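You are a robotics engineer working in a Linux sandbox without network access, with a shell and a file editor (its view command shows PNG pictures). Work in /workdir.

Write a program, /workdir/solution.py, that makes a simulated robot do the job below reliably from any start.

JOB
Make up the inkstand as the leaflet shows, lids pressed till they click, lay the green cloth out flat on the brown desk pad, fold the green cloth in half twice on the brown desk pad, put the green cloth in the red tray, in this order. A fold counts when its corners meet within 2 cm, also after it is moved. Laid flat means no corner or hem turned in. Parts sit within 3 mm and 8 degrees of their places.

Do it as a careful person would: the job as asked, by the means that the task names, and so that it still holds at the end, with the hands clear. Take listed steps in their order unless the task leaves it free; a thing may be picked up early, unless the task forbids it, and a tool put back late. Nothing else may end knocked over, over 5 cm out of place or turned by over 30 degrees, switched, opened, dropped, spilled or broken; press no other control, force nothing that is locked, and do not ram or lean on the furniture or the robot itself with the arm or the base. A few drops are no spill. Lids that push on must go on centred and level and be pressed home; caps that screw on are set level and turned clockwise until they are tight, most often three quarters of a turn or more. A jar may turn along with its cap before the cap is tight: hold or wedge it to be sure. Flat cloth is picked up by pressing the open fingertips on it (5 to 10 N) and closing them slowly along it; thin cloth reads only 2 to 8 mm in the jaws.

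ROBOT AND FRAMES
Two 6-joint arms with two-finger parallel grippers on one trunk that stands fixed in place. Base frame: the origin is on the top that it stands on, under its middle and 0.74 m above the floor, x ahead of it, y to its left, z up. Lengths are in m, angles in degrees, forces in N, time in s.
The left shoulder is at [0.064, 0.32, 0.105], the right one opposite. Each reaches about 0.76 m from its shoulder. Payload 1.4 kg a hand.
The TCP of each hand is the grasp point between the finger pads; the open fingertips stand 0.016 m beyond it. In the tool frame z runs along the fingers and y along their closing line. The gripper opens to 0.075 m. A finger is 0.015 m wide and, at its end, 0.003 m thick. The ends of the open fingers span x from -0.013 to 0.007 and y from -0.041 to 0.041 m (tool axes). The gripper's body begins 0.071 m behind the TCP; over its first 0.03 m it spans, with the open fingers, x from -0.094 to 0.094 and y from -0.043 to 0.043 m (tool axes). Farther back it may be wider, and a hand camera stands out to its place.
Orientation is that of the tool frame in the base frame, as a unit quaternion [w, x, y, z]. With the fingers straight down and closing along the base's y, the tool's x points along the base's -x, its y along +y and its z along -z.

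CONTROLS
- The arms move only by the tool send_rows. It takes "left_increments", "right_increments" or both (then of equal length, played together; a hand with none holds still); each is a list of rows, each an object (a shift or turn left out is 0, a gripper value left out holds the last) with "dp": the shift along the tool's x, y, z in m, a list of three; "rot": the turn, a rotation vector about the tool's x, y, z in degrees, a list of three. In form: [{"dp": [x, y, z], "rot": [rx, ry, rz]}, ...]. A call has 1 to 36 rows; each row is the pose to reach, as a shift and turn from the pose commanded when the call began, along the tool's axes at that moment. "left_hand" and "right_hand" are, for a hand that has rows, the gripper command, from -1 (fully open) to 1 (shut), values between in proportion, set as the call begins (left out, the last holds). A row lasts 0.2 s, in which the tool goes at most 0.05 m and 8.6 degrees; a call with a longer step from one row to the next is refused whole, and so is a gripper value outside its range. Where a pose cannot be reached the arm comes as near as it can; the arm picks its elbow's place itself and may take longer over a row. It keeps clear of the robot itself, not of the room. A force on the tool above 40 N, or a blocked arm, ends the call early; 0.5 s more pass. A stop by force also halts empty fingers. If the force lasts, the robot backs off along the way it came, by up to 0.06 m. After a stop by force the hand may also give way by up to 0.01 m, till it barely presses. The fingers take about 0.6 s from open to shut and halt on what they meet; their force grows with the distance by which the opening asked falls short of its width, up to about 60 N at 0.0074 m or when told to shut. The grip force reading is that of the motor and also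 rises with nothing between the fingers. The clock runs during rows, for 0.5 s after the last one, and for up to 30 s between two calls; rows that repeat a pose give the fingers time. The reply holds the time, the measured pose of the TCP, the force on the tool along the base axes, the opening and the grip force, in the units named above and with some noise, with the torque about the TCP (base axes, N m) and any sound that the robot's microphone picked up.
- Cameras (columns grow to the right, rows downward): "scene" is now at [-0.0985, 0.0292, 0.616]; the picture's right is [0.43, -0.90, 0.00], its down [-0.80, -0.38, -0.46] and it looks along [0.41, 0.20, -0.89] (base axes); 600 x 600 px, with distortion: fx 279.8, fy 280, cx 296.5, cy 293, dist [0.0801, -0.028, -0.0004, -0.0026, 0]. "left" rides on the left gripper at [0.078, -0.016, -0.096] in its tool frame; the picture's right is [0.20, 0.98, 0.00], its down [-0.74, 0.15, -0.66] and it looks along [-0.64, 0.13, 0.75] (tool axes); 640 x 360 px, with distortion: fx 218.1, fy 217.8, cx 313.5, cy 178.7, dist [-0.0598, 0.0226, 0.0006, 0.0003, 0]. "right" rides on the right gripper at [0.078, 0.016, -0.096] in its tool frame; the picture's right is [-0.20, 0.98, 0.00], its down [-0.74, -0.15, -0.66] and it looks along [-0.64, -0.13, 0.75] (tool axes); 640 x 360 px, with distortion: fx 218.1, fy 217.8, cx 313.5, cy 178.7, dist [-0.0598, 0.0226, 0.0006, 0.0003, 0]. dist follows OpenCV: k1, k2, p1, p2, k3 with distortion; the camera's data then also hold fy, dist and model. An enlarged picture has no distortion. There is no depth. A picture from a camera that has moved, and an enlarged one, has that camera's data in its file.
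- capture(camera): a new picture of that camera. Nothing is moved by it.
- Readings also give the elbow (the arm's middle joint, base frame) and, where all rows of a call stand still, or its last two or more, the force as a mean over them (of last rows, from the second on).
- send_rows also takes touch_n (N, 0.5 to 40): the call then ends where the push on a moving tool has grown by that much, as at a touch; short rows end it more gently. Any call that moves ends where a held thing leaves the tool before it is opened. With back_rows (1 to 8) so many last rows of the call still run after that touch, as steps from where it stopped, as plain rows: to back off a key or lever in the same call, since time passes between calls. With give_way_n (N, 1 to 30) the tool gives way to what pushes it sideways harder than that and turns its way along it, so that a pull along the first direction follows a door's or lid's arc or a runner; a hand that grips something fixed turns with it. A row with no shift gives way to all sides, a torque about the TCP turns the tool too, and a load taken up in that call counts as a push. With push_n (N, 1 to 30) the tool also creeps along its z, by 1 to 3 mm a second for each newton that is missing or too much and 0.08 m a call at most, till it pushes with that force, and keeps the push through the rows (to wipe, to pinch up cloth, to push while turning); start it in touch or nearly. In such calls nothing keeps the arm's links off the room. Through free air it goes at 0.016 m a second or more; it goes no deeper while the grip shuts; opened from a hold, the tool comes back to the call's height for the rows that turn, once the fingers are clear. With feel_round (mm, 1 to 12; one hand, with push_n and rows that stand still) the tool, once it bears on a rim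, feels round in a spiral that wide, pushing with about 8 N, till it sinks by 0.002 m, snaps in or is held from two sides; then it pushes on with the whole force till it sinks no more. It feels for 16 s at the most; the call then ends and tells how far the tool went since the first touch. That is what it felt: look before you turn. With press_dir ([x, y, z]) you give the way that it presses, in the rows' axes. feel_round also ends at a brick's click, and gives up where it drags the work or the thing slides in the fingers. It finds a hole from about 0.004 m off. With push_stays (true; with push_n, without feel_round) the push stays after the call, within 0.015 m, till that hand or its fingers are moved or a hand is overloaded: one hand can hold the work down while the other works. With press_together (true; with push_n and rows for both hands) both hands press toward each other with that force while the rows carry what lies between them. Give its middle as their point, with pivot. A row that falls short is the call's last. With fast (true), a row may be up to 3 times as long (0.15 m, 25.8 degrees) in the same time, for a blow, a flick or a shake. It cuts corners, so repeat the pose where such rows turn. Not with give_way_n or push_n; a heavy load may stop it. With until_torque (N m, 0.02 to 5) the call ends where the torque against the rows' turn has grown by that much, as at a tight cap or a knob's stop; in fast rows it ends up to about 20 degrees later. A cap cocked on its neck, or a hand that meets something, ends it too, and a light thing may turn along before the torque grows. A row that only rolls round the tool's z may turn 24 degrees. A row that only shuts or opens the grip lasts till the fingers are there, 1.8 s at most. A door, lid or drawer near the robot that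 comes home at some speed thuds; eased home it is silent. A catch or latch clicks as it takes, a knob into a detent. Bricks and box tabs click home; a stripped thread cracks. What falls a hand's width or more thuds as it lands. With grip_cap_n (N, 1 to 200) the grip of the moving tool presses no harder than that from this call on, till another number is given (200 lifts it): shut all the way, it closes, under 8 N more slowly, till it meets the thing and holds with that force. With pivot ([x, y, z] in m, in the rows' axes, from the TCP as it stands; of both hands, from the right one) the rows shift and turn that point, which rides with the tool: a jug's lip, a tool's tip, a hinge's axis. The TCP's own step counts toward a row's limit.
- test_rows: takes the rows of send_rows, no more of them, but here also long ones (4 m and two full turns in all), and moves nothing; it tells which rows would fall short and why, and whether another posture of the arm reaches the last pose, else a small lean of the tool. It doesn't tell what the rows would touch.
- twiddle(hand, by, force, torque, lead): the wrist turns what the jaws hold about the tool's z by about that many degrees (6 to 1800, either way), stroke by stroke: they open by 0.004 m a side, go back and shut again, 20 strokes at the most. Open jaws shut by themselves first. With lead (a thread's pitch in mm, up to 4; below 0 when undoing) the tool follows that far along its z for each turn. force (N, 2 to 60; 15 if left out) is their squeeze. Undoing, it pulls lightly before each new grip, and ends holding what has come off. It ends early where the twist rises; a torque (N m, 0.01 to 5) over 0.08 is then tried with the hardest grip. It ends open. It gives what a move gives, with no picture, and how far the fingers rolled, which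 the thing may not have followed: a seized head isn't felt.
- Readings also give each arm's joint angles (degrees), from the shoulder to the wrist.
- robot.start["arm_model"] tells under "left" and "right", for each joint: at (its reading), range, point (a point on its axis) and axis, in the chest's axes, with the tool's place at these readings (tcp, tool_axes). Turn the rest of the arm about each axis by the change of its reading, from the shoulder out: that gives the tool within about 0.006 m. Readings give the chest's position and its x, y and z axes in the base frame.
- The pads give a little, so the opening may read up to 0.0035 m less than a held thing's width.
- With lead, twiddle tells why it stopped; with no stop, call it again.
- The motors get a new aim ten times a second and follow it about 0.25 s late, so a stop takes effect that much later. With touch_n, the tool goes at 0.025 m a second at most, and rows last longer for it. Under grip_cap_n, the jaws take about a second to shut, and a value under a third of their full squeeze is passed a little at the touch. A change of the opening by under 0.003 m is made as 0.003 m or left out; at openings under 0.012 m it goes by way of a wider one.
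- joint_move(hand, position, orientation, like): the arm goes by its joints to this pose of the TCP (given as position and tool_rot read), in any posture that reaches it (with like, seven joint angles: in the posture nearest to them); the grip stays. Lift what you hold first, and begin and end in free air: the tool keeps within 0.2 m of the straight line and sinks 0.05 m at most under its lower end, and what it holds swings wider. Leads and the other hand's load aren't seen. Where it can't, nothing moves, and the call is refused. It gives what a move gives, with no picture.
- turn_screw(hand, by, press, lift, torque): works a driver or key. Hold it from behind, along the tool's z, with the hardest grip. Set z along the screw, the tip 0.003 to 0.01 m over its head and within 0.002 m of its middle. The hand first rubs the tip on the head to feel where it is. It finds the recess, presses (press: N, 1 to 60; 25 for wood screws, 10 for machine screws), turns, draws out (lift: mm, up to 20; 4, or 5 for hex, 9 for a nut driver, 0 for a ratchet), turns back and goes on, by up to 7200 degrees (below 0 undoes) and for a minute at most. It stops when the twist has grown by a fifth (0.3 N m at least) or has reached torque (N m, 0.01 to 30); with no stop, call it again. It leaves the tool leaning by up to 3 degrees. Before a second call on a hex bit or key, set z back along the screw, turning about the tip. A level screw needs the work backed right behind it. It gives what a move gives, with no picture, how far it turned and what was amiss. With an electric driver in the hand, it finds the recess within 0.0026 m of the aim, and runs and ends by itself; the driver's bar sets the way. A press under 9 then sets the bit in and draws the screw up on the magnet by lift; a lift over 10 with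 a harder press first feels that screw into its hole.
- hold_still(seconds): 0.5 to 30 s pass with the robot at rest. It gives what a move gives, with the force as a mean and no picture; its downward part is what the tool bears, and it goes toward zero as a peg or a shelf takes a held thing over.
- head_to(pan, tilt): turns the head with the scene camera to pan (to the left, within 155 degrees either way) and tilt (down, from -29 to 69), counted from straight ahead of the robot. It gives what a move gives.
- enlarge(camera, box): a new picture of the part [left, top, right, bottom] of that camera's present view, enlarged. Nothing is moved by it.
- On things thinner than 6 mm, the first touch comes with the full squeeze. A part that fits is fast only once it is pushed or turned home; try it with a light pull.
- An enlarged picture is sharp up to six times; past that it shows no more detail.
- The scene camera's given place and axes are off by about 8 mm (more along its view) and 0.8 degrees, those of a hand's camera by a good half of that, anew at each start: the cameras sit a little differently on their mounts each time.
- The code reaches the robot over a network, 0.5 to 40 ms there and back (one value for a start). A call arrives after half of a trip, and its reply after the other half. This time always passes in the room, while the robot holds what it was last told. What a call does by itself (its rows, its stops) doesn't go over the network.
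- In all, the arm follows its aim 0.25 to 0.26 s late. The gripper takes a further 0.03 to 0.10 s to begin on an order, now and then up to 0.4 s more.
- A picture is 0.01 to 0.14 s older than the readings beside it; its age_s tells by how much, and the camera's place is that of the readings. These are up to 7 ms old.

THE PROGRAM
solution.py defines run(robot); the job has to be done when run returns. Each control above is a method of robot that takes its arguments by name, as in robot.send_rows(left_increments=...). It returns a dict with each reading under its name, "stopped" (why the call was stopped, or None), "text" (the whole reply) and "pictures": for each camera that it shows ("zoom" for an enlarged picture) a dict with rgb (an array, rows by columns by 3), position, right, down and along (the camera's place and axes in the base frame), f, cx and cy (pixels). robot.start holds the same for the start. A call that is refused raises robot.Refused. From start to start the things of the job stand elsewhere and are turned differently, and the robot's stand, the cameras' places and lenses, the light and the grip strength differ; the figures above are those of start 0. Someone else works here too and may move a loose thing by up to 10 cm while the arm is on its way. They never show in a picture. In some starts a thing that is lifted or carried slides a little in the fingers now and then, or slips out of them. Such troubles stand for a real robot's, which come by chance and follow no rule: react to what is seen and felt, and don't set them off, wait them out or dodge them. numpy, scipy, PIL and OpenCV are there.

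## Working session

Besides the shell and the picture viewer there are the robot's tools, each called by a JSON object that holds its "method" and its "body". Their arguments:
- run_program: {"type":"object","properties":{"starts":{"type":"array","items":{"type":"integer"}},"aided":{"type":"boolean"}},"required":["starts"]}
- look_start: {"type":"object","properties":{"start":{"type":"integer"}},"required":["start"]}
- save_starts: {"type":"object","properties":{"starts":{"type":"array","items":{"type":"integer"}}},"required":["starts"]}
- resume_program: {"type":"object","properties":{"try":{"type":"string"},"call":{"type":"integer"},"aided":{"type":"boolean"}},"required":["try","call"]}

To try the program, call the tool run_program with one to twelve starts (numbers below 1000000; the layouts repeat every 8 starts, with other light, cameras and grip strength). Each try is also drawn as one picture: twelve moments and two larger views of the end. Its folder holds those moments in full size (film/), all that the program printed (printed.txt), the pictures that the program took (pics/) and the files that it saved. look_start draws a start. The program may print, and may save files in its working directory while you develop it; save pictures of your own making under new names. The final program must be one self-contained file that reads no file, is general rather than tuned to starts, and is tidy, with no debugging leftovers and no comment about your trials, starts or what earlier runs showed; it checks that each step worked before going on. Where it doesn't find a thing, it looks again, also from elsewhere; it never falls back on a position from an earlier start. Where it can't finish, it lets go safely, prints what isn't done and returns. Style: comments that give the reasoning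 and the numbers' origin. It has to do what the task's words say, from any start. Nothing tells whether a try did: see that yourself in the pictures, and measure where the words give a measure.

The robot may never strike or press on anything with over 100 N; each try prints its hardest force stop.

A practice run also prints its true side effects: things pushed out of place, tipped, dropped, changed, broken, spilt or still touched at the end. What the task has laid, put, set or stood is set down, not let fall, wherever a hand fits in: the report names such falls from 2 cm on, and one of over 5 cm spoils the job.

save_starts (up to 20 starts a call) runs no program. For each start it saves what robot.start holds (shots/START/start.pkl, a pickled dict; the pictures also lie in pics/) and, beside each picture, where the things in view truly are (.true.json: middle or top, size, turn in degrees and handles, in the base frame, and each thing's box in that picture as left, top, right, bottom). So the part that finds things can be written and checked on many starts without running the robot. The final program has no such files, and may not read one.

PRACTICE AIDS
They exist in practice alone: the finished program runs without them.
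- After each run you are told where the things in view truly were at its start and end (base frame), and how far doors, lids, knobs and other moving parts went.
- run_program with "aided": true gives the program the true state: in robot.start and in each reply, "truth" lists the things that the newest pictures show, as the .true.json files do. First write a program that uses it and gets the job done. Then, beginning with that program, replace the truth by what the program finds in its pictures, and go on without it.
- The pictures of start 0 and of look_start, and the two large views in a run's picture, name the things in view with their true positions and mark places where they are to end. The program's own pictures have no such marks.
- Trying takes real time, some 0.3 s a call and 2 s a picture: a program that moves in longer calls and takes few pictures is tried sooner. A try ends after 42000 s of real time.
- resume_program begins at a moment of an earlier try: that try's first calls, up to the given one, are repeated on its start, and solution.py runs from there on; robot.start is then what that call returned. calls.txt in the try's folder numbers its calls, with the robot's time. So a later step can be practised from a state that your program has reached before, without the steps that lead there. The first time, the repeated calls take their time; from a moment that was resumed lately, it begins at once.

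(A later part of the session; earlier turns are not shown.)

View /workdir/pics/m.png

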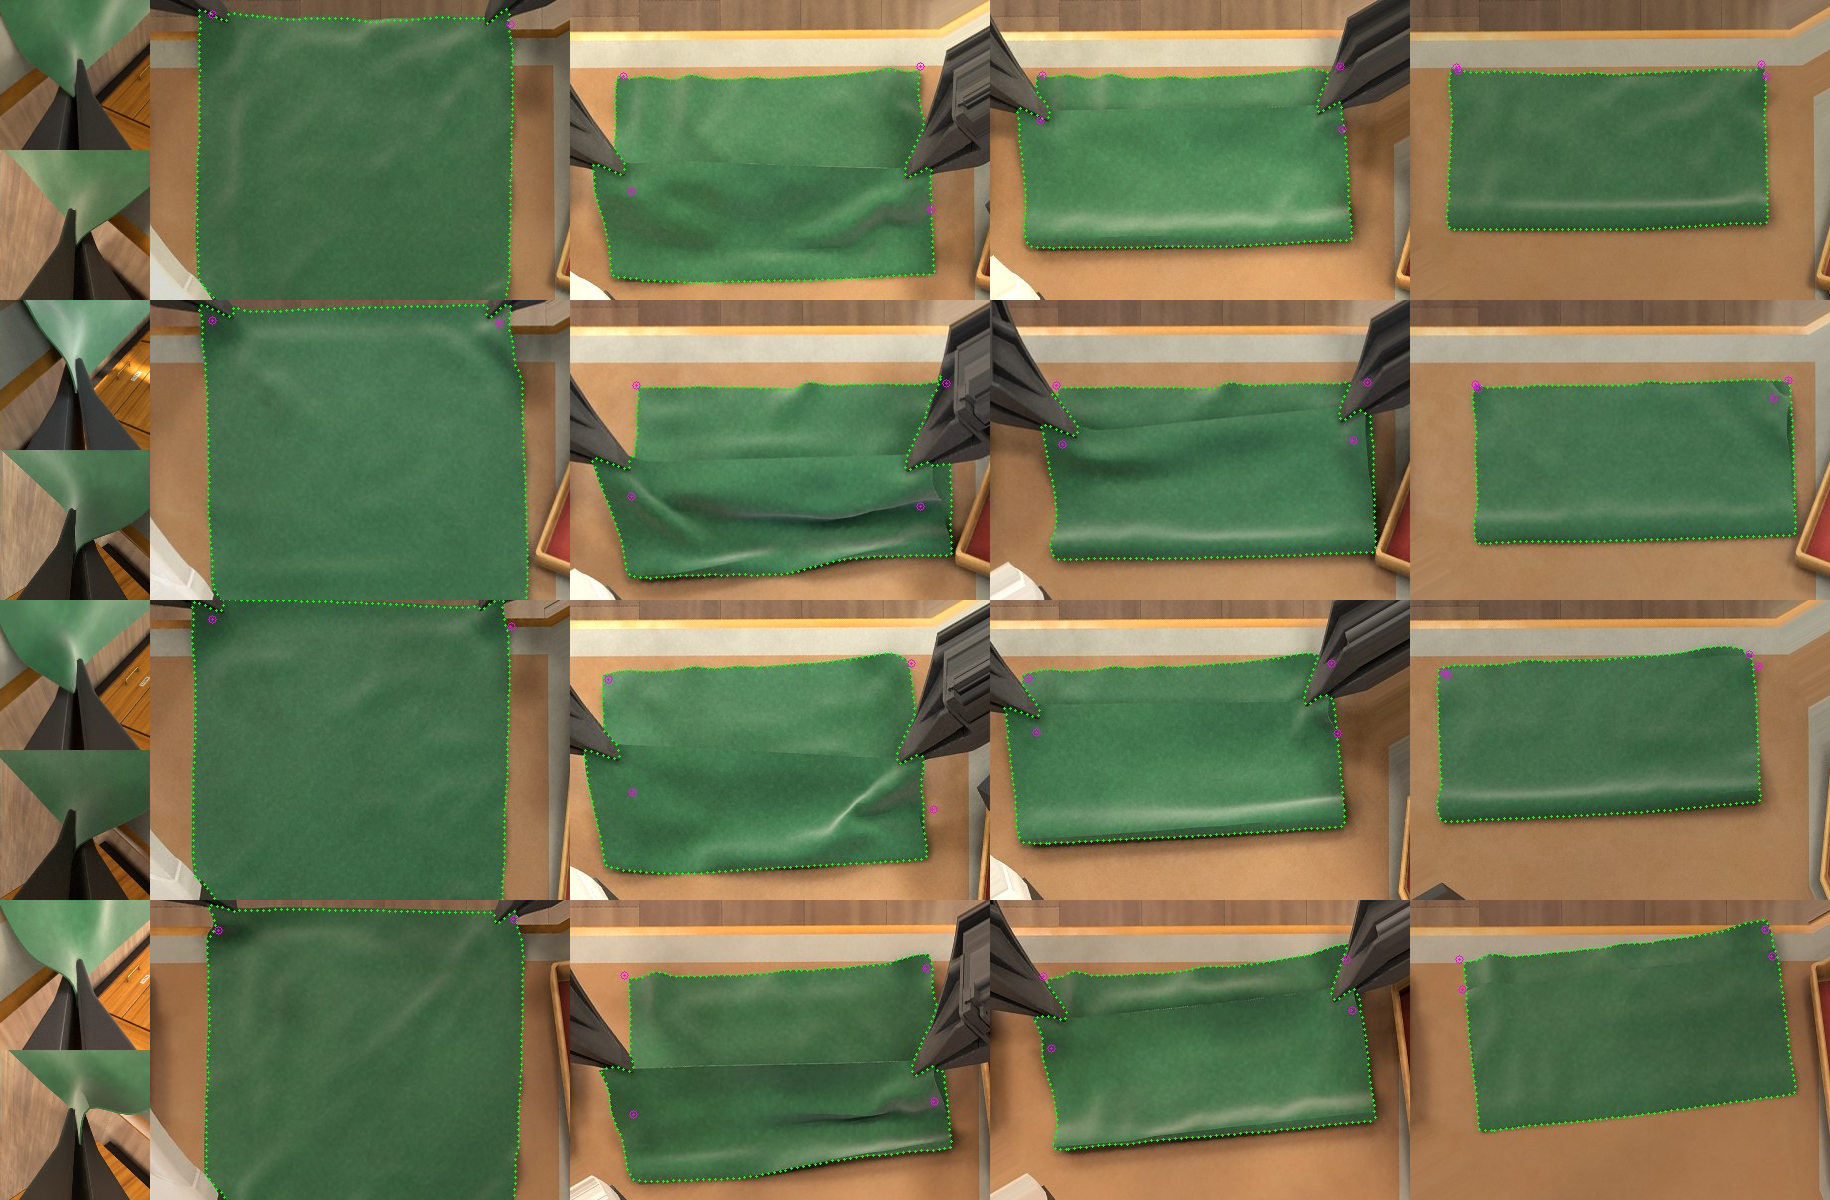

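```bash
cd /workdir && ls && wc -l src/*.py && cat src/m_cloth.py
```

```text
__pycache__
old
pics
runs
shots
solution.py
src
src_068
src_073
src_078
src_088
src_095
start0
tools
   251 src/a_geo.py
   286 src/b_see.py
   376 src/c_rig.py
   197 src/d_cal.py
   109 src/dbg.py
     0 src/exp.py
   119 src/f_ink.py
   351 src/g_ink.py
   171 src/m_cloth.py
   266 src/n_cloth.py
   358 src/p_fold.py
  2484 total


# ------------------------------------------------------------------ cloth

CLOTH_SIDE = 0.31
CLOTH_PLAN = Plan((-0.08, -0.36), (0.50, 0.52), 0.001)
GATHER = 0.045  # the opening from which a pinch begins
NIP = 0.002  # a ridge of cloth is 2.3 mm thick, so this opening holds it gently, with 2 to 10 N
EMPTY = 0.0008  # half of what one layer reads between shut fingers
HEAP = 0.24 * CLOTH_SIDE ** 2  # the most that a crumpled cloth covers
STRIDE = 0.002  # between the points of an outline of the cloth


def behind_robot(rig, view, z):
    """The cells of the plan that the robot hides, or nearly hides, from its head."""
    robot = behind(view, np.r_[rig.left.posture.balls, rig.right.posture.balls, POLE[:8], FOOT_PLATE], 0.015)
    return sample(robot, view.project(at(CLOTH_PLAN.xy, z))) > 0


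def cloth_in(rig, camera, view, z, hidden):
    """The cells of the plan that show cloth in a picture.

    In any light, green is 1.26 times as high against red on grey things as on the pad, and 2 times
    on the cloth. Its sheen is grey, so grey counts where nothing but the pad could be in view.
    """
    uv, pad = view.project(at(CLOTH_PLAN.xy, z)), rig.model['pad']
    rgb, seen = sample(blur(view.rgb, 1.0), uv) + 0.1, view.inside(uv)
    bare = (np.abs((CLOTH_PLAN.xy - pad[:2]) @ rot('z', pad[2])[:2, :2]).max(-1) < PAD_SIDE / 2 - 0.006) & seen & ~hidden
    ratio = rgb[..., 1] / rgb[..., 0]
    if bare.any() and np.percentile(ratio[bare], 3) < 0.86:
        rig.pad_colours[camera] = np.median(rgb[bare & (ratio < 1.08 * np.percentile(ratio[bare], 3))], 0)
    red, green, _ = rig.pad_colours.get(camera, rig.pad_colours['scene'])
    sure = rgb[..., 1] > 1.40 * green / red * rgb[..., 0] + 1.5
    sheen = bare & (ratio > 1.16 * green / red) & (rgb[..., 0] < 0.8 * red)
    mask = ndimage.binary_opening(seen & (sure | sheen), iterations=1)
    return largest(ndimage.binary_closing(mask, iterations=2), sure)


class Patch:
    """The cloth as the head sees it, taken to lie at the height z; a view from the right hand may fill in."""

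    def __init__(self, rig, z=0.002, second=None):
        points = None
        for _ in range(2):
            self.view = rig.look(points, 14)
            self.hidden = behind_robot(rig, self.view, z)
            mask = cloth_in(rig, 'scene', self.view, z, self.hidden)
            if mask.sum() * CLOTH_PLAN.cell ** 2 < 0.03 * CLOTH_SIDE ** 2:
                raise Trouble('the cloth is not to be seen')
            points = at(CLOTH_PLAN.xy[mask][::37], z)
        if second:
            mask |= self.hidden & cloth_in(rig, 'right', second, z, self.hidden | ~grown(mask, 30))
        self.trace(ndimage.binary_fill_holes(largest(mask, mask)), CLOTH_PLAN.picture(self.view, z)[0][..., 1])

    def trace(self, mask, light):
        """Find the outline, and the creases: where the shading changes by 2.5 % a millimetre."""
        self.mask, self.area = mask, mask.sum() * CLOTH_PLAN.cell ** 2
        self.middle = CLOTH_PLAN.xy[mask].mean(0)
        self.depth = ndimage.distance_transform_edt(mask) * CLOTH_PLAN.cell
        self.creased = (ndimage.gaussian_gradient_magnitude(np.log(light + 5), 1.5) > 0.025) & (self.depth > 0.006)
        contour = cv2.findContours(mask.astype(np.uint8), cv2.RETR_EXTERNAL, cv2.CHAIN_APPROX_NONE)[0][0]
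        rim = ndimage.gaussian_filter1d(CLOTH_PLAN.place(contour[:, 0]), 1.0, axis=0, mode='wrap')
        way = np.r_[0, np.cumsum(length(np.diff(rim, axis=0)))]
        self.rim = np.stack([np.interp(np.arange(0, way[-1], STRIDE), way, part) for part in rim.T], -1)

    def stretch(self, i, j):
        """The outline from its point i on to j."""
        return np.roll(self.rim, -i, 0)[:(j - i) % len(self.rim) + 1]

    def roughness(self, i, j):
        """The creased share of the 25 mm of cloth that border a stretch of the outline."""
        band = (self.depth > 0.006) & (self.depth < 0.025)
        near = cdist(CLOTH_PLAN.xy[band][::3], self.stretch(i, j)[::4]).min(1) < 0.025
        return self.creased[band][::3][near].mean()

    def legs(self, reach):
        n = round(reach / STRIDE)
        return np.roll(self.rim, -n, 0) - self.rim, np.roll(self.rim, n, 0) - self.rim

    def angles(self, reach):
        """The inner angle of the outline at each of its points, between legs of this length."""
        ahead, back = (np.degrees(np.arctan2(leg[:, 1], leg[:, 0])) for leg in self.legs(reach))
        return (back - ahead) % 360

    def cornerness(self, i):
        """Up to 1 for a true corner lying flat: folds are rounded, and meet a hem at any angle."""
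        near, far = self.angles(0.012)[i], self.angles(0.03)[i]
        square = np.exp(-((near - 97) / 22) ** 2 - ((far - 93) / 16) ** 2)
        return max(square, 0.4 * (near < 90 and far < 90))

    def vertices(self, widest=150):
        angle = (self.angles(0.012) + self.angles(0.03)) / 2
        return np.flatnonzero((angle == ndimage.minimum_filter1d(angle, 17, mode='wrap')) & (angle < widest))

    def within(self, point, depth):
        """The nearest place that lies this far inside the outline."""
        inside = CLOTH_PLAN.xy[self.depth >= depth]
        return inside[length(inside - point).argmin()]

    def along_hem(self, i, way, depth=0.009):
        """Places for two fingertips just inside the outline, from its point i on (way: 1 or -1)."""
        outer = self.within(self.rim[i % len(self.rim)], depth)
        ahead = np.roll(self.rim, -i, 0)[::way]
        inner = self.within(ahead[np.argmax(length(ahead - outer) > GATHER)], depth)
        return outer, outer + GATHER * unit(inner - outer)

    def bulge(self, i, way):
        """How far the next 6 cm of the outline stray from a straight line."""
        leg = np.roll(self.rim, -i, 0)[::way][3:30]
        return np.ptp(leg @ toward(heading(leg[-1] - leg[0]) + 90))

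    def hems(self):
        """Stretches (doubt, i, j) of the outline that may be a hem lying open: long, straight, smooth, from a corner."""
        bends = cv2.approxPolyDP(self.rim.astype(np.float32), 0.007, True)[:, 0]
        ends, found = list(self.vertices(145)), []
        ends += [i for i in cdist(bends, self.rim).argmin(1) if length(self.rim[ends] - self.rim[i]).min() > 0.025]
        for i, j in itertools.permutations(ends, 2):
            stretch, chord = self.stretch(i, j), self.rim[j] - self.rim[i]
            if length(chord) > 0.09 and len(stretch) * STRIDE < 1.4 * length(chord):
                crooked = np.ptp(stretch @ toward(heading(chord) + 90))
                whole = abs(length(chord) - CLOTH_SIDE) < 0.017 and crooked < 0.015 and self.area > 0.6 * CLOTH_SIDE ** 2
                found.append((-4 * whole + np.interp(length(chord), [0.09, 0.16, 0.31, 0.33, 0.36], [3.5, 2, 0, 0, 4]) + crooked / 0.02
                              + 8 * self.roughness(i, j) - 1.5 * (self.cornerness(i) + self.cornerness(j)), i, j))
        return sorted(found)

    def far_edge(self, width, slack=0.035):
        """The right and left ends of a straight edge of this width that faces away from the robot, if there is one."""
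        found, corners = [], self.vertices(130)
        for i in corners:
            for j in corners:
                edge, way = self.rim[j] - self.rim[i], (j - i) % len(self.rim) * STRIDE
                if abs(length(edge) - width) < slack and way < 1.12 * length(edge) and abs(heading(edge) - 90) < 45:
                    found.append((abs(length(edge) - width), i, j))
        return self.rim[list(min(found)[1:])] if found else None

    def onto_far_edge(self, ends):
        """Two points shifted along x onto the line that fits the far edge between them, where no hand hides it."""
        columns = np.flatnonzero(self.mask.any(0))
        edge = CLOTH_PLAN.xy[-1 - self.mask[::-1, columns].argmax(0), columns]
        edge = edge[(edge[:, 1] > ends[0, 1] + 0.04) & (edge[:, 1] < ends[1, 1] - 0.025)]
        slope, offset = stats.theilslopes(edge[:, 0], edge[:, 1])[:2]
        return np.c_[offset + slope * ends[:, 1], ends[:, 1]]

    def far_corners(self):
        return self.rim[(self.rim @ [[1, 1], [-1, 1]]).argmax(0)]

    def near_corners(self):
        return self.rim[(self.rim @ [[-1, -1], [-1, 1]]).argmax(0)]

    def quadrangle(self):
        """Corners of the four straight sides that fit the outline: near left, near right, far right, far left."""
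        box = cv2.boxPoints(cv2.minAreaRect(self.rim.astype(np.float32))).astype(float)
        out = unit(box - np.roll(box, 1, 0)) + unit(box - np.roll(box, -1, 0))
        corners = box[np.argsort([(heading(v) - 90) % 360 for v in out])]
        for _ in range(3):
            nearest = self.off_sides(corners).argmin(0)
            if np.bincount(nearest, minlength=4).min() < 5:
                break
            lines = [cv2.fitLine(self.rim[nearest == k] * 1000, cv2.DIST_L1, 0, 0.01, 0.01).ravel() for k in range(4)]
            lines = np.array([[-dy, dx, (dy * x - dx * y) / 1000] for dx, dy, x, y in lines], float)
            crossings = np.cross(np.roll(lines, 1, 0), lines)
            corners = crossings[:, :2] / crossings[:, 2:]
        return corners

    def off_sides(self, corners):
        """Distances of the outline's points from each side of a polygon."""
        sides, ways = np.roll(corners, -1, 0) - corners, self.rim - corners[:, None]
        share = np.clip(np.einsum('kni,ki->kn', ways, sides) / length(sides)[:, None] ** 2, 0, 1)
        return length(ways - share[..., None] * sides[:, None])
```

```bash
cd /workdir && cat src/n_cloth.py
```

```text
# --------------------------------------------------------- handling cloth

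SCOOP_TILT = 50  # degrees from upright, as far as the hand's body allows


def scooping(arm, flip=0.0):
    """The tilt of a hand that has scooped up an edge and turned it over by this share of half a turn.

    The left wrist runs out of roll first, and makes up for it by leaning.
    """
    return (20 * flip, -SCOOP_TILT + 5 * flip, -135 * flip) if arm.side == 'left' else (0, SCOOP_TILT, 175 * flip)


def sole(R):
    """From the TCP to the middle of the line on which the ends of the fingers bear."""
    return R @ [np.interp(-R[2, 0], [-0.09, 0.09], [HEEL, TOE]), 0, TIP]


def standing(point, R):
    return np.asarray(point, float) - sole(R), R


def compromise(wishes, before=None, beside=None):
    """Turns (rotation vectors) away from the wished poses that give the arms room, and the poses then.

    wishes gives each arm's (point, R); the turns are kept small and near to those before.
    A single arm makes room for the other as it stands, or for the posture beside that it is to take.
    """
    idle = [beside or arm.other.posture for arm in wishes if arm.other not in wishes]
    before = np.zeros(3 * len(wishes)) if before is None else before

    @functools.lru_cache(None)
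    def posture(arm, *vector):
        return Posture(arm, standing(wishes[arm][0], turn(vector) @ wishes[arm][1]))

    def postures(x):
        return [posture(arm, *vector) for arm, vector in zip(wishes, x.reshape(-1, 3))]

    def room(x):
        both = postures(x)
        return np.concatenate([each.room for each in both] + [[Posture.apart(*both, *idle)]])

    def misfit(x):
        return np.r_[x / 40, (x - before) / 60, np.logaddexp(0, 5 * (0.8 - room(x)))]

    x, rng = descend(misfit, before), np.random.default_rng(0)
    for _ in range(12):
        if room(x).min() < 0.7:  # caught in a corner
            x = min(x, descend(misfit, before + rng.normal(0, 15, len(x))), key=lambda x: length(misfit(x)))
    if room(x).min() < 0.6: LOG('tight', [w[0] for w in wishes.values()], x.round(), np.argmin(room(x)), 'room %.2f' % room(x).min())
    if room(x).min() < 0.4:
        raise Trouble('the arms have no room')
    return x, [each.pose for each in postures(x)]


def carry(rig, routes, step=0.025, beside=None):
    """Lead the fingertips along routes of (x, y, z, yaw) and maybe a new tilt, leaning no more than the arms need."""
    routes = {arm: np.array([[*station, *arm.tilt][:7] for station in [[*arm.spot, arm.yaw], *route]], float)
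              for arm, route in routes.items()}
    counts = np.max([length(np.diff(route, axis=0) / ([0.03, 0.03, 0.04] + 4 * [20])) for route in routes.values()], 0)
    fine = [np.concatenate([np.linspace(a, b, int(n) + 2)[1:] for a, b, n in zip(route, route[1:], counts)])
            for route in routes.values()]
    turns = np.concatenate([turn_of(arm.goal[1] @ down(arm.yaw, *arm.tilt).T) for arm in routes])
    stations = []
    for points in zip(*fine):
        turns, poses = compromise({arm: (p[:3], down(*p[3:])) for arm, p in zip(routes, points)}, turns, beside)
        stations.append(poses)
    for arm, route in routes.items():
        arm.yaw, *arm.tilt = route[-1, 3:]
    return rig.travel(dict(zip(routes, zip(*stations))), step, free=False)


def carry_between(rig, way, step=0.025):
    """Lead both hands as one through stations of (x, y, z, span, turn): their middle, distance and turn from y."""
    now = wrap(heading(rig.left.spot - rig.right.spot) - 90)
    return carry(rig, {arm: [[*([x, y] + k * span / 2 * toward(turned + 90)), z, arm.yaw + turned - now,
                              *(scooping(arm, *flip) if flip else ())] for x, y, z, span, turned, *flip in way]
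                       for arm, k in ((rig.left, 1), (rig.right, -1))}, step)


def shift(rig, moves, step=0.012, beside=None):
    return carry(rig, {arm: [[*(arm.spot + move), arm.yaw]] for arm, move in moves.items()}, step, beside)


def lift_off(rig, arms):
    shift(rig, {arm: 0.05 * UP for arm in arms}, 0.02)


class Stance:
    """A way for a hand to stand on the cloth, with one open fingertip on outer and the other toward a heading.

    On spread cloth the inner finger stays (meet 1), so that the rest lies as it was seen;
    on a heap the fingers meet halfway (meet 0), or they would dig into more layers.
    """

    def __init__(self, arm, outer, direction, pitch, meet, cost):
        self.arm, self.pitch, self.meet = arm, pitch, meet
        self.spot, self.ridge = (outer + share * GATHER / 2 * toward(direction) for share in (1, 1 + meet))
        self.yaw = arm.outward(self.spot) + wrap(direction + 90 - arm.outward(self.spot), 180)
        self.inner, R = np.sign(toward(self.yaw + 90) @ toward(direction)), down(self.yaw, pitch)
        self.open = Posture(arm, standing(at(self.spot, -0.005), R), GATHER)
        self.shut = Posture(arm, standing(at(self.ridge, -0.005), R), 0.0)
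        room = min(min(each.room.min(), each.apart(arm.other.posture) - 0.5) for each in (self.open, self.shut))
        self.cost = cost + (pitch / 60) ** 2 + 4 * max(0, 1.2 - room)


def stances_on(arm, patch, i, way):
    """Stances for pinching an end of a hem. A ridge forms most surely across a hem, least so on the bias."""
    corner = patch.angles(0.03)[i] < 150
    outer, inner = patch.along_hem(i + (0 if corner else 6 * way), way)
    along = heading(inner - outer)
    choices = [(along, patch.bulge(i, way) / 0.005), (along + 90 * way, 1.0)]
    if corner:
        across = wrap(heading(patch.along_hem(i, -way)[1] - outer) - along)
        choices[1:] = [(along + np.clip(across, -95, 95), 0.6 + patch.bulge(i, -way) / 0.01), (along + across / 2, 1.0)]
    meet = int(patch.area > HEAP)
    best = [min((Stance(arm, outer, direction, pitch, meet, cost) for pitch in range(-32, 50, 8)), key=lambda each: each.cost)
            for direction, cost in choices]
    return [each for each in best if each.cost < 3.5]


def set_down(rig, wishes, force):
    poses = dict(zip(wishes, compromise(wishes)[1]))
    for arm, pose in poses.items():
        arm.go(*pose, opening=arm.opening)
    low = compromise({arm: (at(point, 0.007), R) for arm, (point, R) in wishes.items()})[1]
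    rig.travel({arm: [standing(at(point, z), R if arm.opening > 0.01 else pose[1]) for z in (0.025, 0.007)]
                for (arm, (point, R)), pose in zip(wishes.items(), low)}, 0.015)
    for arm in wishes:
        press(arm, force)


def work_fingers(rig, arms, opening, meet, step, rest=0, cap=200):
    """Open or shut pressing fingers; meet 1 keeps the inner one still, 0 their middle.

    They go in steps, because a lower layer of cloth only follows fingers that are slow.
    """
    starts = {arm: (*arm.goal, arm.opening) for arm in arms}
    steps = max(1, int(np.ceil(max(abs(arm.opening - opening) for arm in arms) / step)))
    for share in np.arange(1, steps + 1) / steps:
        closed = {arm: share * (start[2] - opening) for arm, start in starts.items()}
        poses = {arm: [(p + meet * arm.inner * R[:, 1] * closed[arm] / 2, R)] for arm, (p, R, _) in starts.items()}
        openings = {arm: start[2] - closed[arm] for arm, start in starts.items()}
        for _ in range(3):
            try:
                rig.play(poses, openings, rest=rest, free=False, grip_cap_n=cap)
                break
            except Trouble:  # a ridge that collapses between the fingers is taken for a thing lost
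                pass


def pinch(stance):
    """Press the open fingertips on the cloth, shut them on a ridge of it and raise that a little."""
    arm = stance.arm
    arm.yaw, arm.tilt, arm.inner, arm.opening = stance.yaw, (stance.pitch, 0, 0), stance.inner, GATHER
    if not arm.rig.rehearsing: LOG('stance', arm.side, stance.spot, 'cost %.2f yaw %.0f pitch %.0f' % (stance.cost, stance.yaw, stance.pitch))
    set_down(arm.rig, {arm: (at(stance.spot, 0.08), stance.open.pose[1])}, 7)
    work_fingers(arm.rig, [arm], 0.012, stance.meet, 0.012)
    work_fingers(arm.rig, [arm], NIP, 0, 0.012, cap=10)  # so small an opening is only met by a hand at rest
    arm.move(arm.goal[0] + 0.015 * UP, step=0.004)
    if not arm.rig.rehearsing: LOG('pinched', arm.width, arm.squeeze)
    check_hold([arm])


def holds(arm):
    """Empty fingers either shut right up, or stop at their opening with a force that reads under 0.3 N."""
    return arm.opening < 1.5 * NIP and arm.width > EMPTY and arm.squeeze > 0.7


def check_hold(arms):
    if not all(map(holds, arms)):
        raise Trouble('a hand does not hold the cloth')


def let_go(rig, arms, opening=0.04):
    rig.play({arm: [arm.goal] * 3 for arm in arms}, {arm: opening for arm in arms}, rest=0)
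    lift_off(rig, arms)


def slide(rig, spots, pivot, goal, angle):
    """Press the hands on their spots of the cloth and draw it over the desk.

    Its point pivot comes to the goal while it turns by the angle. The hands lean from the start as
    they must at the end, and part a little, which keeps the cloth between them taut. The soft
    wrists trail; part of that is made up for, and the rest they catch up as they slowly ease off.
    """
    for arm, spot in spots.items():
        arm.yaw, arm.tilt, arm.opening = arm.outward(spot) - angle / 2, (0, 0, 0), 0.004
    places = np.linspace([*pivot, 0], [*goal, angle], 2 + int(abs(angle) / 12))
    for where in places[[-1, 0]]:
        wishes = {arm: (placed(at(spot - pivot, 0), where), down(arm.yaw + where[2], *arm.tilt)) for arm, spot in spots.items()}
        for arm, (_, R) in zip(spots, compromise(wishes)[1]):
            arm.yaw, *arm.tilt = *angles_of(rot('z', -where[2]) @ R), 0
    set_down(rig, {arm: (at(spot, 0.04), down(arm.yaw, *arm.tilt)) for arm, spot in spots.items()}, 6); f0 = [(arm.spot - at(spots[arm], 0)) * 1000 for arm in spots]
    middle = np.mean(list(spots.values()), 0)
    carry(rig, {arm: [[*placed(at(spot - pivot + 0.003 * unit(spot - middle), arm.spot[2] - 0.001), where), arm.yaw + where[2]]
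                      for where in places[1:]] for arm, spot in spots.items()}, 0.008); f1 = [np.r_[(arm.read[0] - arm.aim[0])[:2] * 1000, arm.force[2]] for arm in spots]
    lags = {arm: at(0.6 * (arm.aim[0] - arm.read[0]), 0) for arm in spots}
    shift(rig, lags, 0.002)
    shift(rig, {arm: at(-lag / 2, 0.005) for arm, lag in lags.items()}, 0.001)
    lift_off(rig, spots); LOG('   slide', *np.round(f0), '|', *np.round(f1), [np.round(arm.tilt) for arm in spots])


def scoop(rig, sides):
    """Take the cloth by its faces where it juts over the desk's edge; sides gives each hand's y of its edge.

    The lower finger dives past the edge, reaches 25 mm under all layers, rises with them and moves a little
    way in over the desk.
    """
    width = np.ptp(list(sides.values()))  # on narrow cloth the upper fingers would meet
    opening, under = np.interp(width, [0.15, 0.18], [0.06, FULL_OPENING]), min(0.025, (width - 0.098) / 2)
    for arm in sides:
        arm.yaw, arm.tilt, arm.opening = 0.0, scooping(arm), opening
    wishes = {arm: (np.array([rig.brink + 0.02, y, 0.02]), down(0, *arm.tilt)) for arm, y in sides.items()}
    stations = {}
    for (arm, y), (_, R) in zip(sides.items(), compromise(wishes)[1]):
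        arm.inner = -np.sign(R[2, 1])
        toe, slant = R @ [0.007, arm.inner * opening / 2, TIP], min(0, R[0, 2] / R[2, 2])
        stations[arm] = [([rig.brink + x + slant * min(z, 0), y + MIRROR[arm.side] * inward, z] - toe, R) for x, inward, z in
                         [(0.012, -0.018, 0.015), (0.008, -0.012, -0.026), (0.005, under, -0.033), (0.003, under, 0.004),
                          (-0.002, under, 0.004)]]
        arm.go(*stations[arm].pop(0), opening=opening)
    rig.travel({arm: way[:2] for arm, way in stations.items()}, 0.008); ims = [HANDS(rig)]
    rig.travel({arm: way[2:] for arm, way in stations.items()}, 0.008); ims += [HANDS(rig)]
    work_fingers(rig, list(sides), 0.0, 1, 0.016, 1); ims += [HANDS(rig)]; SAVE('scoop', np.hstack(ims))
    LOG('scoop', [arm.width for arm in sides])
    check_hold(sides)


def slip_out(rig, arms):
    """Let go of scooped cloth; the lower fingers leave sideways, so that their pulls cancel."""
    for arm in arms:
        arm.inner = -np.sign(arm.goal[1][2, 1])
    work_fingers(rig, arms, 0.02, 1, 0.02, 1)
    shift(rig, {arm: at(-MIRROR[arm.side] * 0.035 * toward(arm.yaw + 90), 0.003) for arm in arms})
    lift_off(rig, arms)


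def put_down(rig):
    """After a mishap, lay whatever hangs from the hands on the pad, and free them."""
    holding = [arm for arm in rig.arms if holds(arm) and arm.tips[2] > 0.04]
    withdraw(rig, [arm for arm in rig.arms if arm not in holding])
    if holding:
        move = rig.model['pad'][:2] + [0.08, -0.04] - np.mean([arm.spot[:2] for arm in holding], 0)
        with contextlib.suppress(Trouble):
            shift(rig, {arm: at(move, max(0, 0.15 - arm.spot[2])) for arm in holding}, 0.025)
        with contextlib.suppress(Trouble):
            shift(rig, {arm: (0.012 - arm.spot[2]) * UP for arm in holding}, 0.025)
            if holding[0].opening < EMPTY:
                slip_out(rig, holding)
        withdraw(rig, holding)


def withdraw(rig, arms):
    """Open the hands and take them aside; an arm that is in the other's way gets a second turn."""
    for arm in 2 * list(arms):
        with contextlib.suppress(Trouble):
            if arm.opening < 0.03:
                arm.grip(0.03)
        with contextlib.suppress(Trouble):
            if arm.tips[2] < 0.045:
                arm.move(arm.goal[0] + (0.06 - arm.tips[2]) * unit(UP - arm.goal[1][:, 2]))
        with contextlib.suppress(Trouble):
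            step_aside(rig, [arm])
```

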